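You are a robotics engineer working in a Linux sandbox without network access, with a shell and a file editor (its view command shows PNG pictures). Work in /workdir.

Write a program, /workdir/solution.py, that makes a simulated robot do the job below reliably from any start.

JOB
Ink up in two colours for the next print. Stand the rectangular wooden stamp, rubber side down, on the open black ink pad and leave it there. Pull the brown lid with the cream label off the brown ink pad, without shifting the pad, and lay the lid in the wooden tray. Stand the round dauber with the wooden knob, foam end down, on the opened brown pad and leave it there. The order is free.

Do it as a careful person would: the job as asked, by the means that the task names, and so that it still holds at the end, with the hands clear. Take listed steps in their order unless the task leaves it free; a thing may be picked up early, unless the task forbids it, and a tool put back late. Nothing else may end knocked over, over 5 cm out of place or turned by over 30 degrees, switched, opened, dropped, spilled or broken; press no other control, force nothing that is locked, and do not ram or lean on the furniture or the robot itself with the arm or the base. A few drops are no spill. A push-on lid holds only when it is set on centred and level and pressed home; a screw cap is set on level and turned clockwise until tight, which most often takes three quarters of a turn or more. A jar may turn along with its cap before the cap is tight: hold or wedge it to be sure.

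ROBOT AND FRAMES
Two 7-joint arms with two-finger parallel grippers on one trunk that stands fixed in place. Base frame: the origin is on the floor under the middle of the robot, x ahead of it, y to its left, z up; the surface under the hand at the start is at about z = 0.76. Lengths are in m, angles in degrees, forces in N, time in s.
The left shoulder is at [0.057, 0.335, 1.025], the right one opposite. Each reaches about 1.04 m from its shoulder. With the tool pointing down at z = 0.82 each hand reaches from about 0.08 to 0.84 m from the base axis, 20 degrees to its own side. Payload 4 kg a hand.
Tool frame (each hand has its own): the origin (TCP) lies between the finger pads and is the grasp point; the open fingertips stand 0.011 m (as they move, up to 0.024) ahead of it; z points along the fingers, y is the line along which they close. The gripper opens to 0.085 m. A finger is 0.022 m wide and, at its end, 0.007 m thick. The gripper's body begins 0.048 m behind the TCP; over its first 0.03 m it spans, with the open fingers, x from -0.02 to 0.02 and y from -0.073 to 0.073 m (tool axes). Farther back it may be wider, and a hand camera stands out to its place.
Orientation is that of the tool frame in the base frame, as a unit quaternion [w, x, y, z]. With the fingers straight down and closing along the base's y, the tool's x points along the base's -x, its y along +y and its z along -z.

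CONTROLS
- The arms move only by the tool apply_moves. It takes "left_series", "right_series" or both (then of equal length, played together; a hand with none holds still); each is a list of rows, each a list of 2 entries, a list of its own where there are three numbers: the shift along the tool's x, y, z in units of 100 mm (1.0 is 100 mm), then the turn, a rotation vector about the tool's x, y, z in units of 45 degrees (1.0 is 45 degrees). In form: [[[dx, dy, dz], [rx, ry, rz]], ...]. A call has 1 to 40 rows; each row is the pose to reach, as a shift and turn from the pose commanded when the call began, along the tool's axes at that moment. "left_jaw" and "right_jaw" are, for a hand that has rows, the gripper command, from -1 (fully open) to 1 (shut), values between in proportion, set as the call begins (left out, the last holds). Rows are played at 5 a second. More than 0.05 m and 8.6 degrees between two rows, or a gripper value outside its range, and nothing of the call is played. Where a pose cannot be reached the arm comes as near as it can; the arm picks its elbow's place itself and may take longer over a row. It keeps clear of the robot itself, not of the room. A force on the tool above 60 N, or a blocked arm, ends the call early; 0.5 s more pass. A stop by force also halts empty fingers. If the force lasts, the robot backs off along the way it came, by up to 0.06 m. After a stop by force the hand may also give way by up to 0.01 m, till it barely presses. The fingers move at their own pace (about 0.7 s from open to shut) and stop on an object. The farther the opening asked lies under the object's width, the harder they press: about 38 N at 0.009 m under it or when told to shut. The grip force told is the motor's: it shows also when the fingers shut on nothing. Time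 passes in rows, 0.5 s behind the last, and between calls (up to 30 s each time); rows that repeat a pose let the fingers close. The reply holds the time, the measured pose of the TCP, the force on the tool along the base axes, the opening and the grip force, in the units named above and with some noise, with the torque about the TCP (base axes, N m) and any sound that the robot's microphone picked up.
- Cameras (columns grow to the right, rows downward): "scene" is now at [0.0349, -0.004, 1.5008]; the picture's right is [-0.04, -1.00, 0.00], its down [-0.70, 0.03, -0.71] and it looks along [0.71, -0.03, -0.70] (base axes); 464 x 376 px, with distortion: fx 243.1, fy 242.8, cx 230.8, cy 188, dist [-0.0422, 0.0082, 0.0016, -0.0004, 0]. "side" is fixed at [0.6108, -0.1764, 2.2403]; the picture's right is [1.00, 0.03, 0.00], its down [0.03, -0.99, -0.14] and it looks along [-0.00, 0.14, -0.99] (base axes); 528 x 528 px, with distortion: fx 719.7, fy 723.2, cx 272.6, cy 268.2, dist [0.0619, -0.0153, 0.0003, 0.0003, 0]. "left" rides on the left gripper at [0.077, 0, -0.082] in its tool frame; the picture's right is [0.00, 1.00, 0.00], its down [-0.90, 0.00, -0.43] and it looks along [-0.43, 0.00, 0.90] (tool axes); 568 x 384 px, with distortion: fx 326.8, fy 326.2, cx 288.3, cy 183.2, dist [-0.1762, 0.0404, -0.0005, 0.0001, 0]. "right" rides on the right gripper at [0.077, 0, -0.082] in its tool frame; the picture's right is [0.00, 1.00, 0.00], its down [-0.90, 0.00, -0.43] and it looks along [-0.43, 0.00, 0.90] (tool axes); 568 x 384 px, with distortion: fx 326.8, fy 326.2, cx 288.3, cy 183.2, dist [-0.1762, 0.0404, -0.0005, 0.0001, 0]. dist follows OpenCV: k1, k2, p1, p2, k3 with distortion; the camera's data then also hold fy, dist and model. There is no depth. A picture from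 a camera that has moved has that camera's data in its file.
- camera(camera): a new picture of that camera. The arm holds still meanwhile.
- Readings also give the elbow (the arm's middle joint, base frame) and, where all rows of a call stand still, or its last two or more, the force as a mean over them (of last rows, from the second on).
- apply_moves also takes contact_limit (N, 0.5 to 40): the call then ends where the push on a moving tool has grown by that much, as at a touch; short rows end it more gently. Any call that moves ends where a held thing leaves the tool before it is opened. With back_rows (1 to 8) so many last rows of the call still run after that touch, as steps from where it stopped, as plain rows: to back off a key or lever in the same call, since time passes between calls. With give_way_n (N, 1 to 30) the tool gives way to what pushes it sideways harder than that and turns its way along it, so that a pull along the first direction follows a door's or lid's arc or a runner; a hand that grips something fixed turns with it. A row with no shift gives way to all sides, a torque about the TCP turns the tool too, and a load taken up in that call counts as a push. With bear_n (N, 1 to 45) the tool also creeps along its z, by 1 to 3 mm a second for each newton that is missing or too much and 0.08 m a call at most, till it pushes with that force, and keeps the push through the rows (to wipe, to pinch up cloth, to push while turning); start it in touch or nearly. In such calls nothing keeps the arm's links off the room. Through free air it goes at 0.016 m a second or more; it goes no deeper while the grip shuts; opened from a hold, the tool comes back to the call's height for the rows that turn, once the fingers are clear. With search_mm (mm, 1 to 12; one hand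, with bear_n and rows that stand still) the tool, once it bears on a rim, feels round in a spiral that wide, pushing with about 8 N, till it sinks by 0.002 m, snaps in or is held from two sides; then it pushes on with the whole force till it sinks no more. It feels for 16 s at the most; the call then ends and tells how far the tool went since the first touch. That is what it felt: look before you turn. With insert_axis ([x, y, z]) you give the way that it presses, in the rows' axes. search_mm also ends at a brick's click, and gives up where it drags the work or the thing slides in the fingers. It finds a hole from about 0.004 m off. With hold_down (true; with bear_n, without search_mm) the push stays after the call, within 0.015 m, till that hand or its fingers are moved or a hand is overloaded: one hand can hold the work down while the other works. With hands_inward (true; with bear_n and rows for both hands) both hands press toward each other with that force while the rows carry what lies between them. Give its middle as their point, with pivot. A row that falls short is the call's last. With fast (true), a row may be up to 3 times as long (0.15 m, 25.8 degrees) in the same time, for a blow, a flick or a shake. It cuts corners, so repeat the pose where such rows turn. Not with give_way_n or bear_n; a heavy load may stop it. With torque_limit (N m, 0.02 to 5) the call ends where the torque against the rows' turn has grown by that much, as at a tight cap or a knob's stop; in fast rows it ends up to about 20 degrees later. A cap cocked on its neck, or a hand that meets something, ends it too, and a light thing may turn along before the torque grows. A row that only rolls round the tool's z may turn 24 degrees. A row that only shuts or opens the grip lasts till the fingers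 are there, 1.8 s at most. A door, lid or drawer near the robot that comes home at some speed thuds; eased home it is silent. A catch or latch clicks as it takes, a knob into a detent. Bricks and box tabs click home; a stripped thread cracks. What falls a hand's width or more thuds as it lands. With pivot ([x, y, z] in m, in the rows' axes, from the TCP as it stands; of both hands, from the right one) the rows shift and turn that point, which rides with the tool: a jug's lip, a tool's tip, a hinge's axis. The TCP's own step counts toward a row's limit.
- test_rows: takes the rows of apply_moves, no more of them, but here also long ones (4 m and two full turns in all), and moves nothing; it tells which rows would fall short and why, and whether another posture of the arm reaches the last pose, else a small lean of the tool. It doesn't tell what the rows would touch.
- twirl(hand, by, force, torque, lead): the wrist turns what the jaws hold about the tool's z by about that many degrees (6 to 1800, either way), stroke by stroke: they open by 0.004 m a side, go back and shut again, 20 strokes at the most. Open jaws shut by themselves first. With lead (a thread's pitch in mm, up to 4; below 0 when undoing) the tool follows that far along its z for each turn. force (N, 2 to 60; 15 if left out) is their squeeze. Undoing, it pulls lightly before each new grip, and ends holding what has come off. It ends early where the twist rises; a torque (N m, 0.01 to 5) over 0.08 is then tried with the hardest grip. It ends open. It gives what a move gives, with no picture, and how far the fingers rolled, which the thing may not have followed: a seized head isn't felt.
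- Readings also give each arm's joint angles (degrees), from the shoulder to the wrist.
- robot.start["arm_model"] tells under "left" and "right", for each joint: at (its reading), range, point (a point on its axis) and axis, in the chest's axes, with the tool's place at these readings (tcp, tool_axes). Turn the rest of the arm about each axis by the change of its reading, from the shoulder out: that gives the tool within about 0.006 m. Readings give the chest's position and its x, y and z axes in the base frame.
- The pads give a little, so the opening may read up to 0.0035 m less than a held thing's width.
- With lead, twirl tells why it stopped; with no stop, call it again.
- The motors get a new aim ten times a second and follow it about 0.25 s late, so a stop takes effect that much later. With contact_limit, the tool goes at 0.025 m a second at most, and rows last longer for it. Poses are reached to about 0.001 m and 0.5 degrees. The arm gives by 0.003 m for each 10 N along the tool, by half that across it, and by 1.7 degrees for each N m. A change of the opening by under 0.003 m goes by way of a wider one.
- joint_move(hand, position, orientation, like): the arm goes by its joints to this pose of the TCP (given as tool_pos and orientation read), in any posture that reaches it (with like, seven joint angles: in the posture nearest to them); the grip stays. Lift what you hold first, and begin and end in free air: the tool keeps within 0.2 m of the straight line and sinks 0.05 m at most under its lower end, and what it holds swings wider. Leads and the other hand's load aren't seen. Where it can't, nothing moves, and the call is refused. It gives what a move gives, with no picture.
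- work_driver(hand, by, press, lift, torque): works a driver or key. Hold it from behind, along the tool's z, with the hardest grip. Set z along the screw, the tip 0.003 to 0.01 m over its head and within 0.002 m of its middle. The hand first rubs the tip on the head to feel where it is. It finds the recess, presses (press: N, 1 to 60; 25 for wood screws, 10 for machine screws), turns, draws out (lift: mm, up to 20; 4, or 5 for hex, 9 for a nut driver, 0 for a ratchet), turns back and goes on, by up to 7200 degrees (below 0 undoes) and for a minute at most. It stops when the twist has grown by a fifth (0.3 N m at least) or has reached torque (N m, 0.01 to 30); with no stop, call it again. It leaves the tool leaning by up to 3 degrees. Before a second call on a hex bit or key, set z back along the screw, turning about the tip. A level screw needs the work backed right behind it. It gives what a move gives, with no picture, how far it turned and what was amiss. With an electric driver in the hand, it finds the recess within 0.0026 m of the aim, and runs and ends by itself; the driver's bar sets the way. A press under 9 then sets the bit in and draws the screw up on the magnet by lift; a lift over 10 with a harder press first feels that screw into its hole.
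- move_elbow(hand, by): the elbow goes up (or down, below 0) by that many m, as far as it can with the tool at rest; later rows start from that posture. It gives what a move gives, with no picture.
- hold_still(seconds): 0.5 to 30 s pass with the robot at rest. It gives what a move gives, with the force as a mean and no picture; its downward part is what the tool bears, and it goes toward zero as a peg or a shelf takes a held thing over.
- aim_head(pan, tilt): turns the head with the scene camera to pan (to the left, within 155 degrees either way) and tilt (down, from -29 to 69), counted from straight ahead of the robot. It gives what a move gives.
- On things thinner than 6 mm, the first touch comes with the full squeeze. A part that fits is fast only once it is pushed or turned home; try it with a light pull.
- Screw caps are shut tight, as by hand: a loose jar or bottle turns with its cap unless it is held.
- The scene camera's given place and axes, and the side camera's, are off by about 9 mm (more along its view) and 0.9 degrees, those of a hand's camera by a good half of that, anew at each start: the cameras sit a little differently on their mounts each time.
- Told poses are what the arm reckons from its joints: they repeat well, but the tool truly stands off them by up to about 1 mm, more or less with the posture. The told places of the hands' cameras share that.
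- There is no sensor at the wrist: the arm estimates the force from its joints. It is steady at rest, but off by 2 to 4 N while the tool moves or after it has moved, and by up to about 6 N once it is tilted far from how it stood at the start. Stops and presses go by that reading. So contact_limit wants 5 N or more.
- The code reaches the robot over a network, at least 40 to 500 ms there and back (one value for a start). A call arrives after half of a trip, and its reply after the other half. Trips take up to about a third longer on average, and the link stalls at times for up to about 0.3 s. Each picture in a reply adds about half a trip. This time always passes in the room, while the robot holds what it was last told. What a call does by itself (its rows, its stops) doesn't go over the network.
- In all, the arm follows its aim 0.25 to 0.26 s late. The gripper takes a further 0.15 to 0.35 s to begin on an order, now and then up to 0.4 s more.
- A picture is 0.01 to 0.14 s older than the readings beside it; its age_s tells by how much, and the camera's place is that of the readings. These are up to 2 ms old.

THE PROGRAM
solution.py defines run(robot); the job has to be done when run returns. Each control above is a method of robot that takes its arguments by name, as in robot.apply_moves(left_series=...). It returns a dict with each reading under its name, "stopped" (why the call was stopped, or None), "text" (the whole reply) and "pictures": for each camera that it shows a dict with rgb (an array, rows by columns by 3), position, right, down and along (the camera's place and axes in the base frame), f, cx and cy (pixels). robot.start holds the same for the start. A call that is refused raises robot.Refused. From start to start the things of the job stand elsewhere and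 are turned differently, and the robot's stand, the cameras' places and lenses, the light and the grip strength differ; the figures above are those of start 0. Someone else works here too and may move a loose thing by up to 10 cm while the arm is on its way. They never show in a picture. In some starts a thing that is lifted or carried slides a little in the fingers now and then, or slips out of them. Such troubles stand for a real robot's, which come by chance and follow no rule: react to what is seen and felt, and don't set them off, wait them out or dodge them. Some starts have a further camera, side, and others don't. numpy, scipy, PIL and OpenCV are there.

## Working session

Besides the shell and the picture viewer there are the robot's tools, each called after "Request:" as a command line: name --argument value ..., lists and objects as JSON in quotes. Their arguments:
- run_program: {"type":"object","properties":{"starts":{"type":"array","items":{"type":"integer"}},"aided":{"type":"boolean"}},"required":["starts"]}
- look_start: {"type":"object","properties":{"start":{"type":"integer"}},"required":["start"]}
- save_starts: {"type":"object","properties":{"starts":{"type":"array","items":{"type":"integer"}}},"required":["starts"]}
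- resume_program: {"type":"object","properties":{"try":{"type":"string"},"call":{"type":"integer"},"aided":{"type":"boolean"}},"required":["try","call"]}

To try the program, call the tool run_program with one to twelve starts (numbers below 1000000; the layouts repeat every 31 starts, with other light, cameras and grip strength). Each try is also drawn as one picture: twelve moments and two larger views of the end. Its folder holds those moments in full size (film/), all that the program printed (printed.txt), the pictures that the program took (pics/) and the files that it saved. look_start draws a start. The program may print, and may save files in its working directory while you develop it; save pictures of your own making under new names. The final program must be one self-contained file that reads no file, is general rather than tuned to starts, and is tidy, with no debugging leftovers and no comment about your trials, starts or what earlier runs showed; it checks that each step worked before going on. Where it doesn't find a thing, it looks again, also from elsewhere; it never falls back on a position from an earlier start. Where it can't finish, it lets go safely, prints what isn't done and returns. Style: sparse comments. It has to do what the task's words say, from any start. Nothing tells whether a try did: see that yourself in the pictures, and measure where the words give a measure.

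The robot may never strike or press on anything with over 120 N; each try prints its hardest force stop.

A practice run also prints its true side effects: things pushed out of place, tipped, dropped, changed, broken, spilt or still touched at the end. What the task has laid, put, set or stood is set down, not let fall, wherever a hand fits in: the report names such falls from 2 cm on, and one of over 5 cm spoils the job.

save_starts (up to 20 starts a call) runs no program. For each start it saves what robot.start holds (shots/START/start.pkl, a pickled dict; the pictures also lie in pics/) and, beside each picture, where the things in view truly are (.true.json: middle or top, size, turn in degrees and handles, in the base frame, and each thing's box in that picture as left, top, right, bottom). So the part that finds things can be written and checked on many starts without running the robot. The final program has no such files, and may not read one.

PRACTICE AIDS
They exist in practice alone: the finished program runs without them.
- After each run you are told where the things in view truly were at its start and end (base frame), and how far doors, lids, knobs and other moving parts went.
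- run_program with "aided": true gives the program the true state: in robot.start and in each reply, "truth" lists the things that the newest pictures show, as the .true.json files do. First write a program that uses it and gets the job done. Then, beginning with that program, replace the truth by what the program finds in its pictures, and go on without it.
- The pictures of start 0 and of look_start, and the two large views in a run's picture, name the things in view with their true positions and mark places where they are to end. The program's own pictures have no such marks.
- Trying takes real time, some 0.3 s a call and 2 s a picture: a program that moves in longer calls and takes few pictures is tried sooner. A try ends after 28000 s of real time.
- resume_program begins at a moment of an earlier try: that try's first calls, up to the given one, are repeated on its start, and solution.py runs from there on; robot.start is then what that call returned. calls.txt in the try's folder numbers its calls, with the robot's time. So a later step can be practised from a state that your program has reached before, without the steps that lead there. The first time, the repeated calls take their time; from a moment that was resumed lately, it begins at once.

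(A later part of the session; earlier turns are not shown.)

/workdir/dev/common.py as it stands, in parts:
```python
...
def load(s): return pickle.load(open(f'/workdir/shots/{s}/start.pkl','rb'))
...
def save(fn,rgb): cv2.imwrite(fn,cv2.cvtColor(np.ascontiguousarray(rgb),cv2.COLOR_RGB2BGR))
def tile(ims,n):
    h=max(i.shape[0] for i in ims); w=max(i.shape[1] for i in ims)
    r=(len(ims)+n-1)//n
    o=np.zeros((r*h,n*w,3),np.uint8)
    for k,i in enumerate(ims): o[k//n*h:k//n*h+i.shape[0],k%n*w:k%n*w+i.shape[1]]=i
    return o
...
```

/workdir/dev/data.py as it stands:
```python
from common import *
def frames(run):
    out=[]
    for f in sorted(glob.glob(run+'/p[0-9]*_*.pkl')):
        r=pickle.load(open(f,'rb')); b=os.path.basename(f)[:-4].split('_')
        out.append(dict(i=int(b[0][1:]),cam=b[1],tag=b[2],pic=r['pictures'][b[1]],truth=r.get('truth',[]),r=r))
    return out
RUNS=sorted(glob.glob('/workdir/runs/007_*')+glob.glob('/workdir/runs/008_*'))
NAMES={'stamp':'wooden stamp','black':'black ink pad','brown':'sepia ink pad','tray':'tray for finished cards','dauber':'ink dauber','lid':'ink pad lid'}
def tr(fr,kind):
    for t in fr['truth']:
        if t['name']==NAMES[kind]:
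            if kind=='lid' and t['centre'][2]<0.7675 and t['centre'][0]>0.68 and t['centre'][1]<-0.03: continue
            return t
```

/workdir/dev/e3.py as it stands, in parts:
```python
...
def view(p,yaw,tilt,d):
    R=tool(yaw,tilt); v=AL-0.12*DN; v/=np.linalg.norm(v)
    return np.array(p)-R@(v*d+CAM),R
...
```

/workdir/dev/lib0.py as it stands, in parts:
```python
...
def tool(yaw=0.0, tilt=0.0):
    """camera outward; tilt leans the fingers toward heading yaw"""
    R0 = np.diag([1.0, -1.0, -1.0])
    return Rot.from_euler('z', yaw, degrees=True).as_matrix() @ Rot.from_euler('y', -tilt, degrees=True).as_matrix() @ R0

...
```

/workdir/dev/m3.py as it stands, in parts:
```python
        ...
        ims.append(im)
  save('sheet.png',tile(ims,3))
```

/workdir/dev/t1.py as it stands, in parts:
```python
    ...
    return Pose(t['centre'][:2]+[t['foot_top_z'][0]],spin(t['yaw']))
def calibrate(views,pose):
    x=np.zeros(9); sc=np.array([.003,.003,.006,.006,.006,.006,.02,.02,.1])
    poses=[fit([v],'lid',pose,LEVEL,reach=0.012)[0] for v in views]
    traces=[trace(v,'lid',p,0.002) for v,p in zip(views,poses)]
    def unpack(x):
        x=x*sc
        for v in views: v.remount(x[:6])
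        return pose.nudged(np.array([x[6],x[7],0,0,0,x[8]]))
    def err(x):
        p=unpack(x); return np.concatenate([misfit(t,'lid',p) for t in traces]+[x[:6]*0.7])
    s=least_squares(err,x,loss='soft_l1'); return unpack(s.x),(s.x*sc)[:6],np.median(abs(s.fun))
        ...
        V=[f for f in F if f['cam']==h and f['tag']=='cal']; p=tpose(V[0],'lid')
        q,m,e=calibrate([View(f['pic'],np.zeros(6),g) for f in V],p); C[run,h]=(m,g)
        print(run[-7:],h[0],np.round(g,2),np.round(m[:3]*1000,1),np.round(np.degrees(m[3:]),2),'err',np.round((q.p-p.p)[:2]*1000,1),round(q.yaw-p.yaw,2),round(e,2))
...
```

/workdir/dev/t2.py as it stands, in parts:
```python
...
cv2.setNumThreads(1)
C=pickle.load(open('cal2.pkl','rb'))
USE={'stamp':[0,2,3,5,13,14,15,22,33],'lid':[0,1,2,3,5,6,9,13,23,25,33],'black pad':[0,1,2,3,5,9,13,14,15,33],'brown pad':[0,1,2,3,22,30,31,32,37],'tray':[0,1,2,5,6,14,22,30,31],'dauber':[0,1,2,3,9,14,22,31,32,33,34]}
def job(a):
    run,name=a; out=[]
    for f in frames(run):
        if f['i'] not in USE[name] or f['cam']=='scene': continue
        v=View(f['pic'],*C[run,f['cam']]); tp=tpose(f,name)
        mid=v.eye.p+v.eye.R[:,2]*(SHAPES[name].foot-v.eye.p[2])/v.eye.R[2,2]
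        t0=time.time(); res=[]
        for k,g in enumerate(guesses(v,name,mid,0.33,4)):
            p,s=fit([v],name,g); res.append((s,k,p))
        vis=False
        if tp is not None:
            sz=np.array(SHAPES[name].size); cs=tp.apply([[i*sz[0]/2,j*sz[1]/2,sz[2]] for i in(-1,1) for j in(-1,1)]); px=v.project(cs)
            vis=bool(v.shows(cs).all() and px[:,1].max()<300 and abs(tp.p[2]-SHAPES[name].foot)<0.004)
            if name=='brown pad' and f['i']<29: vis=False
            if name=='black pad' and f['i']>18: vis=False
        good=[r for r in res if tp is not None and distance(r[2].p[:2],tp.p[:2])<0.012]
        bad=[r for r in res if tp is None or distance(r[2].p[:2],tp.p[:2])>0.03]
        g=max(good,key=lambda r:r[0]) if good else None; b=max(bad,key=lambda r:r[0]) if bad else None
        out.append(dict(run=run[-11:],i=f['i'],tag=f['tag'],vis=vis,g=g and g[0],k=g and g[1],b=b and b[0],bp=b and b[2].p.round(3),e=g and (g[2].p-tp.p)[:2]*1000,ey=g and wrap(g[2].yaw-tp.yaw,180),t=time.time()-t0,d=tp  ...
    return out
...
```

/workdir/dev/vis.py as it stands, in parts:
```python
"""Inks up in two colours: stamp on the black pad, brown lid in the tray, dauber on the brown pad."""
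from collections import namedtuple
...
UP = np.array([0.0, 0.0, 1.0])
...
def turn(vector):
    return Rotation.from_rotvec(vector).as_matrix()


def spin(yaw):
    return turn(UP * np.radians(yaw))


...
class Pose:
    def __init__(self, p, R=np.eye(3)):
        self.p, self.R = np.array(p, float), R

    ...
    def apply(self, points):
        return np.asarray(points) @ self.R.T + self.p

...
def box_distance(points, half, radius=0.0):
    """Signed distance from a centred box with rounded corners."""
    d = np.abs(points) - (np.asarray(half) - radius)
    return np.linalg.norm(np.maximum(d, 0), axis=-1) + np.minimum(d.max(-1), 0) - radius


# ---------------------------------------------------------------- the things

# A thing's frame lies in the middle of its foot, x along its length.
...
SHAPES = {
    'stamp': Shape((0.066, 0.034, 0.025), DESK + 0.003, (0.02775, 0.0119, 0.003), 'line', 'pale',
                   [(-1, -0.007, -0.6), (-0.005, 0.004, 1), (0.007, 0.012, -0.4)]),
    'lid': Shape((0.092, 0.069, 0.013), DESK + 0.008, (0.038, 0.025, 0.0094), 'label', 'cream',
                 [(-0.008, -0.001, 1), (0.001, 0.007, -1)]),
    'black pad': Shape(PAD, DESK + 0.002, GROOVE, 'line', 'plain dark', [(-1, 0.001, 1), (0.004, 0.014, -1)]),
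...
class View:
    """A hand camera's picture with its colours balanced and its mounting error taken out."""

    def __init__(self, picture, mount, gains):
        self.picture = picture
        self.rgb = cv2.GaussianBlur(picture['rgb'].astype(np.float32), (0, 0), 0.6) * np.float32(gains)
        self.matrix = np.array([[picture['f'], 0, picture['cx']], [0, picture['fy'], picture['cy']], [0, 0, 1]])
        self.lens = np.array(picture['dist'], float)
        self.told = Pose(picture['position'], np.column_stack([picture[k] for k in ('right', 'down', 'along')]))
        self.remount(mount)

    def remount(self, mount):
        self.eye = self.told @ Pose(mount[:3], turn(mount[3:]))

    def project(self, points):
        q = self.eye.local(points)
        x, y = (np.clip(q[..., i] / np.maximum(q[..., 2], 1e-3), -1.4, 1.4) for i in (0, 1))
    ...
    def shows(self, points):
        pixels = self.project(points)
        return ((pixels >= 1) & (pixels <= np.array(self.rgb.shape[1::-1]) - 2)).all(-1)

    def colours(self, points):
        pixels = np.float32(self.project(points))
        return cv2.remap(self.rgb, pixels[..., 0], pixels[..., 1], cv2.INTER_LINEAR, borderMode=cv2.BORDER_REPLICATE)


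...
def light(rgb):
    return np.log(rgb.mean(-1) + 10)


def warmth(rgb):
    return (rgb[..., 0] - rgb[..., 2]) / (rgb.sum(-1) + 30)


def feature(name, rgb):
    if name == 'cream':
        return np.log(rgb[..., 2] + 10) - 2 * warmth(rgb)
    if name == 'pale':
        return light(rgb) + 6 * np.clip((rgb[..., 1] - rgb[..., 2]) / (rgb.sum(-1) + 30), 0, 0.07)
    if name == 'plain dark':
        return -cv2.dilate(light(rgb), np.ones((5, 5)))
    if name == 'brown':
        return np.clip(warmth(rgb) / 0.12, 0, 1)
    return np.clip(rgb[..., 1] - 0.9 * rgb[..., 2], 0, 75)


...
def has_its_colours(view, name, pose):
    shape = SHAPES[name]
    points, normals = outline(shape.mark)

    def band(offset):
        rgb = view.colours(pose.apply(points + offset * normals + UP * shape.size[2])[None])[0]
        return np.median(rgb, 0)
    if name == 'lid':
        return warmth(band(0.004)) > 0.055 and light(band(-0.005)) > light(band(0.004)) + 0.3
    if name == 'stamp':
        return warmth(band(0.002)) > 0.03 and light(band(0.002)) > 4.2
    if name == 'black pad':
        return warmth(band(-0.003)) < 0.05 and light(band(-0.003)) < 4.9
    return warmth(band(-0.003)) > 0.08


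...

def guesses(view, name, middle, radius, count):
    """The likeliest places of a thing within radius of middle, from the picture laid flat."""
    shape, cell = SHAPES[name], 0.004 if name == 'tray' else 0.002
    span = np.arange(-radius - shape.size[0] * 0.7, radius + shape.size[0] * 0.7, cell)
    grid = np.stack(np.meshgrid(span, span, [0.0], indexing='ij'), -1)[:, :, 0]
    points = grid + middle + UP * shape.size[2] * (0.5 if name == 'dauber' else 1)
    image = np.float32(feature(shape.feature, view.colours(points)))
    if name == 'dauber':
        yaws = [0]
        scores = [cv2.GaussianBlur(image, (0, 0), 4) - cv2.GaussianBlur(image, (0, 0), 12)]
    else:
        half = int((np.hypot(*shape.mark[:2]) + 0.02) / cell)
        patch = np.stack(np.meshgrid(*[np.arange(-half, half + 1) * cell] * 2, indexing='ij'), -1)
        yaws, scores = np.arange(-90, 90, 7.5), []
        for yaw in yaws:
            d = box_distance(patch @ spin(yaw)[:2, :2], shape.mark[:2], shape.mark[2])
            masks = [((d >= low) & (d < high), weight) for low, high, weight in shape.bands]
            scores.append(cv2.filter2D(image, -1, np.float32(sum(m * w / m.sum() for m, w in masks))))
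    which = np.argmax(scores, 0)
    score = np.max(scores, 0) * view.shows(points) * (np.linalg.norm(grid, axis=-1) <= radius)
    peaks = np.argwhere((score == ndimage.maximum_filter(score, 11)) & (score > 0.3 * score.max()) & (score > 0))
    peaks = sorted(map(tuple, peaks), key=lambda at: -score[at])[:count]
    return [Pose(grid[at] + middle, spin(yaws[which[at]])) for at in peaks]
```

```bash
cd /workdir/dev && python3 - <<'EOF'
s=open('vis.py').read()
s=s.replace("""# ---------------------------------------------------------------- the things
""",'''def hand_axes(heading, tilt):
    """Fingers down and camera outward; tilt leans the fingertips toward the heading."""
    return spin(heading) @ turn([0, -np.radians(tilt), 0]) @ np.diag([1.0, -1.0, -1.0])


def fingertip(width):
    """How far the fingertips stand ahead of the TCP; they swing on a link as they close."""
    return np.sqrt(0.057 ** 2 - (width / 2 - 0.0063) ** 2) - 0.033


def tip_drop(width, tilt):
    """How far the lowest corner of a finger lies under the TCP."""
    return fingertip(width) * np.cos(np.radians(tilt)) + 0.011 * abs(np.sin(np.radians(tilt)))


def hand_boxes(width):
    """Lower and upper corners in the tool frame: fingers, knuckles, palm, wrist and camera."""
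    gap, tip = width / 2, fingertip(width)
    half = np.array([[(-0.011, gap, tip - 0.038), (0.011, gap + 0.0135, tip)],
                     [(-0.014, gap + 0.003, tip - 0.065), (0.014, gap + 0.031, tip - 0.033)]])
    rest = [[(-0.02, -0.073, -0.078), (0.02, 0.073, -0.048)],
            [(-0.04, -0.05, -0.2), (0.04, 0.05, -0.078)],
            [(0.04, -0.025, -0.115), (0.098, 0.025, -0.072)]]
    return np.sort(np.concatenate([half, half * (1, -1, 1), rest]), axis=1)


def box_points(low, high, spacing):
    axes = [np.linspace(a, b, int((b - a) / spacing) + 2) for a, b in zip(low, high)]
    points = np.array(list(product(*axes)))
    return points[((points == low) | (points == high)).any(1)]


# ---------------------------------------------------------------- the things
''')
s=s.replace("""    def __init__(self, picture, mount, gains):
""","""    def __init__(self, picture, mount, gains, tool, width):
""")
s=s.replace("""        self.remount(mount)

    def remount""","""        self.remount(mount)
        self.clear = np.pad(np.ones(np.array(self.rgb.shape[:2]) - 4, np.uint8), 2)
        for low, high in hand_boxes(width)[:4]:
            corners = self.project(tool.apply(box_points(low, high, 0.02)))
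            cv2.fillConvexPoly(self.clear, cv2.convexHull(np.int32(corners)), 0)

    def remount""")
s=s.replace("""        pixels = self.project(points)
        return ((pixels >= 1) & (pixels <= np.array(self.rgb.shape[1::-1]) - 2)).all(-1)
""","""        pixels = np.clip(np.rint(self.project(points)), 0, np.array(self.clear.shape[::-1]) - 1).astype(int)
        return self.clear[pixels[..., 1], pixels[..., 0]] > 0
""")
s=s.replace("""        return -cv2.dilate(light(rgb), np.ones((5, 5)))""","""        return -cv2.dilate(light(rgb), np.ones((9, 9)))""")
a=s.index("def guesses")
s=s[:a]+'''def guesses(view, name, middle, radius, count):
    """The likeliest places of a thing within radius of middle, from the picture laid flat."""
    shape, cell = SHAPES[name], 0.004 if name == 'tray' else 0.002
    cells = int((radius + 0.7 * shape.size[0]) / cell)
    span = (np.arange(-2 * cells, 2 * cells) + 0.5) * cell / 2
    fine = np.stack(np.meshgrid(span, span, [0.0], indexing='ij'), -1)[:, :, 0] + middle
    lift = UP * shape.size[2] * (0.5 if name == 'dauber' else 1)
    image, grid = (cv2.resize(np.float32(a), None, fx=0.5, fy=0.5, interpolation=cv2.INTER_AREA)
                   for a in (feature(shape.feature, view.colours(fine + lift)), fine))
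    shown = view.shows(grid + lift)
    if not shown.any():
        return []
    image[~shown] = np.median(image[shown])
    if name == 'dauber':
        yaws = [0]
        scores = [cv2.GaussianBlur(image, (0, 0), 4) - cv2.GaussianBlur(image, (0, 0), 12)]
    else:
        half = int((np.hypot(*shape.mark[:2]) + 0.02) / cell)
        patch = np.stack(np.meshgrid(*[np.arange(-half, half + 1) * cell] * 2, indexing='ij'), -1)
        yaws, scores = np.arange(-90, 90, 7.5), []
        for yaw in yaws:
            d = box_distance(patch @ spin(yaw)[:2, :2], shape.mark[:2], shape.mark[2])
            masks = [((d >= low) & (d < high), weight) for low, high, weight in shape.bands]
            scores.append(cv2.filter2D(image, -1, np.float32(sum(m * w / m.sum() for m, w in masks))))
    which = np.argmax(scores, 0)
    score = np.max(scores, 0) * shown * (np.linalg.norm(grid - middle, axis=-1) <= radius)
    peaks = np.argwhere((score == ndimage.maximum_filter(score, 11)) & (score > max(0, 0.3 * score.max())))
    peaks = sorted(map(tuple, peaks), key=lambda at: -score[at])[:count]
    return [Pose(grid[at], spin(yaws[which[at]])) for at in peaks]
'''
open('vis.py','w').write(s)
s=open('t1.py').read()
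s=s.replace("def calibrate","""def mk(f,m,g):
    r=f['r']; h=f['cam']; q=r[h+'_orientation']
    return View(f['pic'],m,g,Pose(r[h+'_tool_pos'],Rotation.from_quat(q,scalar_first=True).as_matrix()),r[h+'_width'])
def calibrate""").replace("View(f['pic'],np.zeros(6),g)","mk(f,np.zeros(6),g)")
open('t1.py','w').write(s)
s=open('t2.py').read()
s=s.replace("View(f['pic'],*C[run,f['cam']])","mk(f,*C[run,f['cam']])")
open('t2.py','w').write(s)
EOF
cat > t4.py <<'EOF'
from t1 import *
C=pickle.load(open('cal2.pkl','rb'))
ims=[]
for run,i,name in (('008_start5',2,'black pad'),('008_start5',13,'black pad'),('008_start10',3,'black pad'),('008_start5',2,'stamp'),('008_start5',18,'stamp'),('007_start9',36,'dauber')):
    run='/workdir/runs/'+run; f=frames(run)[i]; v=mk(f,*C[run,f['cam']])
    mid=v.eye.p+v.eye.R[:,2]*(SHAPES[name].foot-v.eye.p[2])/v.eye.R[2,2]
    im=f['pic']['rgb'].copy(); cs,_=cv2.findContours(v.clear,cv2.RETR_LIST,1); cv2.drawContours(im,cs,-1,(0,255,255),1)
    for k,g in enumerate(guesses(v,name,mid,0.3,6)):
        sz=SHAPES[name].size; q=v.project(g.apply([[a*sz[0]/2,b*sz[1]/2,sz[2]] for a,b in((1,1),(1,-1),(-1,-1),(-1,1))]))
        cv2.polylines(im,[np.int32(q)],True,(0,255,0),1); cv2.putText(im,str(k),tuple(np.int32(q[0])),0,0.5,(255,255,0),1)
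    ims.append(im)
save('sheet.png',tile(ims,3))
EOF
python3 t4.py
```

```text
(no output)
```

View /workdir/dev/sheet.png

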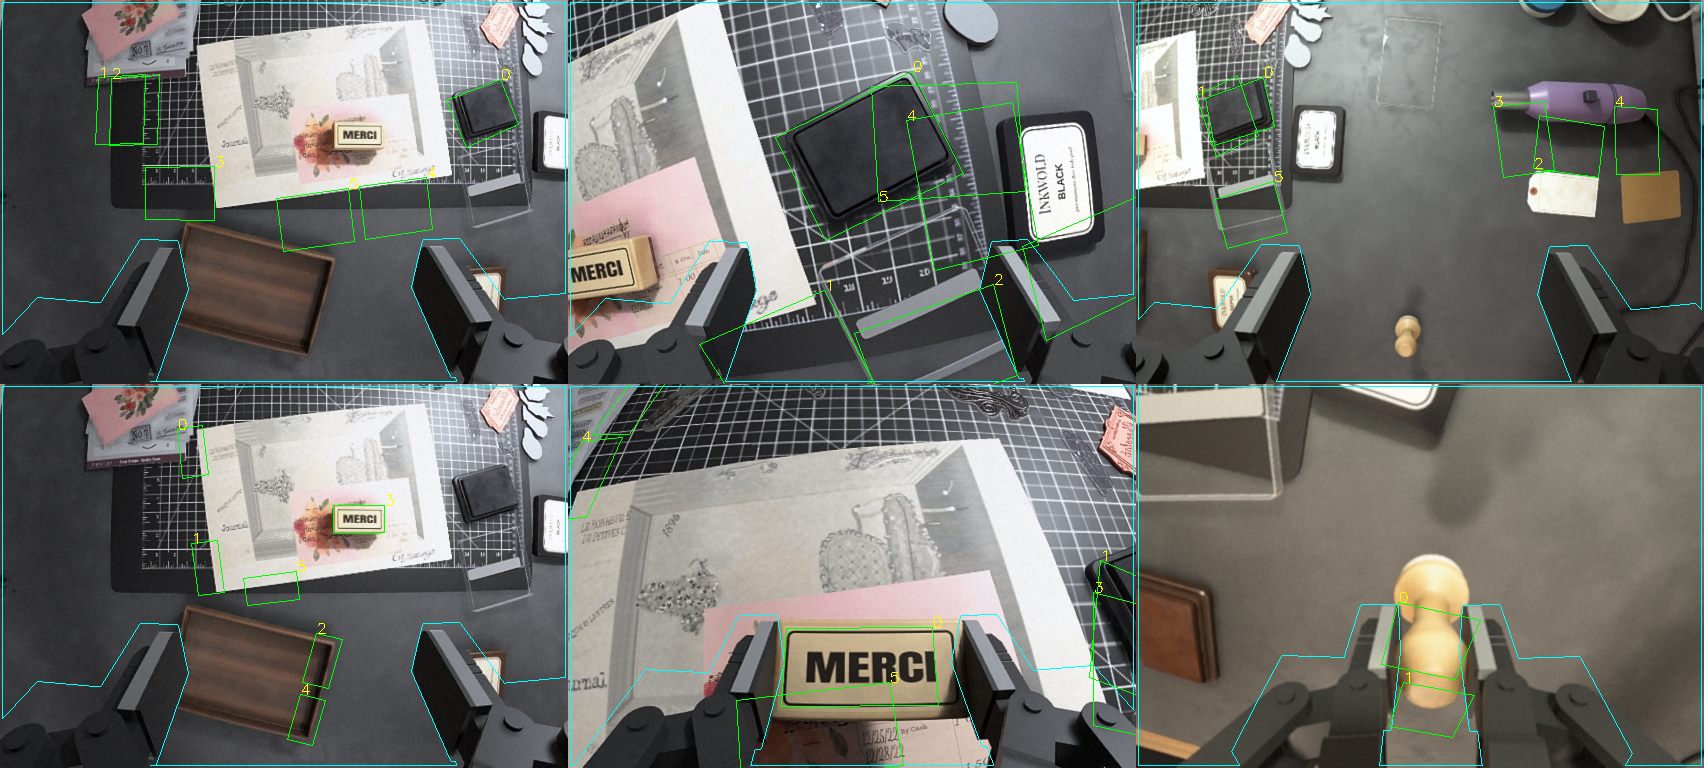

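```bash
cd /workdir/dev && python3 - <<'EOF'
s=open('vis.py').read()
a=s.index("def guesses")
s=s[:a]+'''def side_kernels(shape, yaw, half, cell):
    """One filter for each side of a thing's mark, made of the shape's bands."""
    patch = np.stack(np.meshgrid(*[np.arange(-half, half + 1) * cell] * 2, indexing='ij'), -1) @ spin(yaw)[:2, :2]
    d = box_distance(patch, shape.mark[:2], shape.mark[2])
    scaled = patch / shape.mark[:2]
    side = np.concatenate([scaled, -scaled], -1).argmax(-1)
    kernels = np.zeros((4,) + d.shape, np.float32)
    for k, (low, high, weight) in product(range(4), shape.bands):
        band = (side == k) & (d >= low) & (d < high)
        kernels[k] += band * weight / band.sum()
    return kernels


def guesses(view, name, middle, radius, count):
    """The likeliest places of a thing within radius of middle, from the picture laid flat."""
    shape, cell = SHAPES[name], 0.004 if name == 'tray' else 0.002
    half = int((np.hypot(*shape.size[:2]) / 2 + 0.015) / cell)
    cells = int(radius / cell) + half + 2
    span = (np.arange(-2 * cells, 2 * cells) + 0.5) * cell / 2
    fine = np.stack(np.meshgrid(span, span, [0.0], indexing='ij'), -1)[:, :, 0] + middle
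    lift = UP * shape.size[2] * (0.5 if name == 'dauber' else 1)
    image, grid = (cv2.resize(np.float32(a), None, fx=0.5, fy=0.5, interpolation=cv2.INTER_AREA)
                   for a in (feature(shape.feature, view.colours(fine + lift)), fine))
    shown = view.shows(grid + lift)
    if not shown.any():
        return []
    image[~shown] = np.median(image[shown])

    def peaks(score):
        score = score * shown * (np.linalg.norm(grid - middle, axis=-1) <= radius)
        found = np.argwhere((score == ndimage.maximum_filter(score, 9)) & (score > max(0, 0.2 * score.max())))
        return sorted(map(tuple, found), key=lambda at: -score[at])
    if name == 'dauber':
        blobs = peaks(cv2.GaussianBlur(image, (0, 0), 4) - cv2.GaussianBlur(image, (0, 0), 12))
        return [Pose(grid[at]) for at in blobs[:count]]
    yaws = np.arange(-90, 90, 7.5)
    kernels = [side_kernels(shape, yaw, half, cell) for yaw in yaws]
    scores = np.array([cv2.filter2D(image, -1, k.sum(0)) for k in kernels])
    ranked = []
    for i, j in peaks(scores.max(0))[:40]:
        k = scores[:, i, j].argmax()
        sides = (kernels[k] * image[i - half:i + half + 1, j - half:j + half + 1]).sum((1, 2))
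        ranked.append((np.sort(sides)[:2].sum(), Pose(grid[i, j], spin(yaws[k]))))
    return [pose for _, pose in sorted(ranked, key=lambda r: -r[0])[:count]]
'''
s=s.replace("""    return warmth(band(-0.003)) > 0.08
""","""    return warmth(band(-0.004)) > 0.08 and light(band(-0.004)) < 5.1
""")
open('vis.py','w').write(s)
EOF
time OMP_NUM_THREADS=1 OPENBLAS_NUM_THREADS=1 python3 t2.py stamp 'black pad' 'brown pad' 2>&1 | tail -30 | cut -c1-420
```

```text
== stamp visible 36 time 0.6 score pct [0.64 0.73 1.   1.  ] rank [24  9  1]
 err mean [ 0.5 -0.1] sd [0.7 0.7] max [2.2 1.8] yaw 0.6
 low: [('_start9', 2, None, 0.45), ('_start6', 2, None, 0.46), ('_start7', 2, 0.64, 0.44), ('start11', 2, 0.72, 0.43), ('start24', 2, 0.74, 0.44), ('_start2', 2, 0.81, 0.46), ('_start4', 2, 0.94, 0.43), ('_start3', 2, 0.99, 0.47), ('_start2', 14, 1.0, 0.22), ('_start2', 15, 1.0, 0.18), ('_start3', 14, 1.0, 0.23), ('_start3', 15, 1.0, 0.19)]
 false: [('_start2', 15, 0.32, [0.802, 0.174]), ('_start3', 15, 0.32, [0.803, 0.173]), ('_start3', 5, 0.31, [0.775, 0.128]), ('start10', 15, 0.29, [0.802, 0.222]), ('_start8', 15, 0.28, [0.802, 0.222]), ('_start7', 22, 0.26, [0.503, 0.299]), ('_start4', 5, 0.26, [0.724, 0.178]), ('_start6', 5, 0.26, [0.773, 0.117])]
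== black pad visible 36 time 0.72 score pct [0.17 0.17 0.37 1.  ] rank [14  4  1]
 err mean [0.1 0.1] sd [0.6 0.7] max [1.1 1.2] yaw 0.9
 low: [('_start2', 2, None, 0.57), ('_start3', 2, None, 0.57), ('_start7', 2, None, 0.52), ('_start7', 3, None, 0.51), ('_start9', 2, None, 0.53), ('_start9', 3, None, 0.52), ('start10', 2, None, 0.53), ('start10', 3, None, 0.51), ('start11', 2, None, 0.51), ('start24', 2, None, 0.52), ('start24', 3, None, 0.5), ('_start4', 2, None, 0.51)]
 false: [('_start8', 3, 0.68, [0.849, -0.048]), ('start10', 3, 0.67, [0.845, -0.046]), ('start12', 3, 0.64, [0.8, -0.038]), ('_start7', 3, 0.59, [0.853, -0.01]), ('_start6', 2, 0.58, [0.849, -0.028]), ('start24', 2, 0.5, [0.926, 0.353]), ('_start2', 2, 0.46, [0.765, 0.446]), ('_start4', 2, 0.44, [0.927, 0.351])]
== brown pad visible 26 time 0.71 score pct [0.   0.09 0.65 0.83] rank [18  4  1  1]
 err mean [ 1.  -0.1] sd [1.2 1.7] max [3.3 5.3] yaw 1.0
 low: [('_start3', 32, None, 0.31), ('_start7', 32, None, 0.27), ('start12', 31, 0.0, 0.21), ('start12', 37, 0.0, 0.19), ('start11', 37, 0.59, 0.2), ('_start3', 37, 0.64, 0.19), ('_start9', 37, 0.64, 0.19), ('_start5', 37, 0.64, 0.19), ('_start7', 37, 0.65, 0.19), ('start24', 37, 0.65, 0.18), ('_start6', 37, 0.67, 0.19), ('_start2', 37, 0.67, 0.18)]
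 false: [('_start5', 1, 0.64, [0.616, 0.015]), ('_start2', 1, 0.6, [0.628, -0.033]), ('_start7', 1, 0.56, [0.516, 0.019]), ('start11', 31, 0.56, [0.457, 0.145]), ('_start6', 31, 0.56, [0.523, 0.077]), ('_start8', 30, 0.56, [0.597, 0.135]), ('_start5', 30, 0.53, [0.633, 0.27]), ('_start4', 1, 0.51, [0.512, 0.024])]
real	2m0.243s
user	3m26.577s
sys	0m15.559s
```

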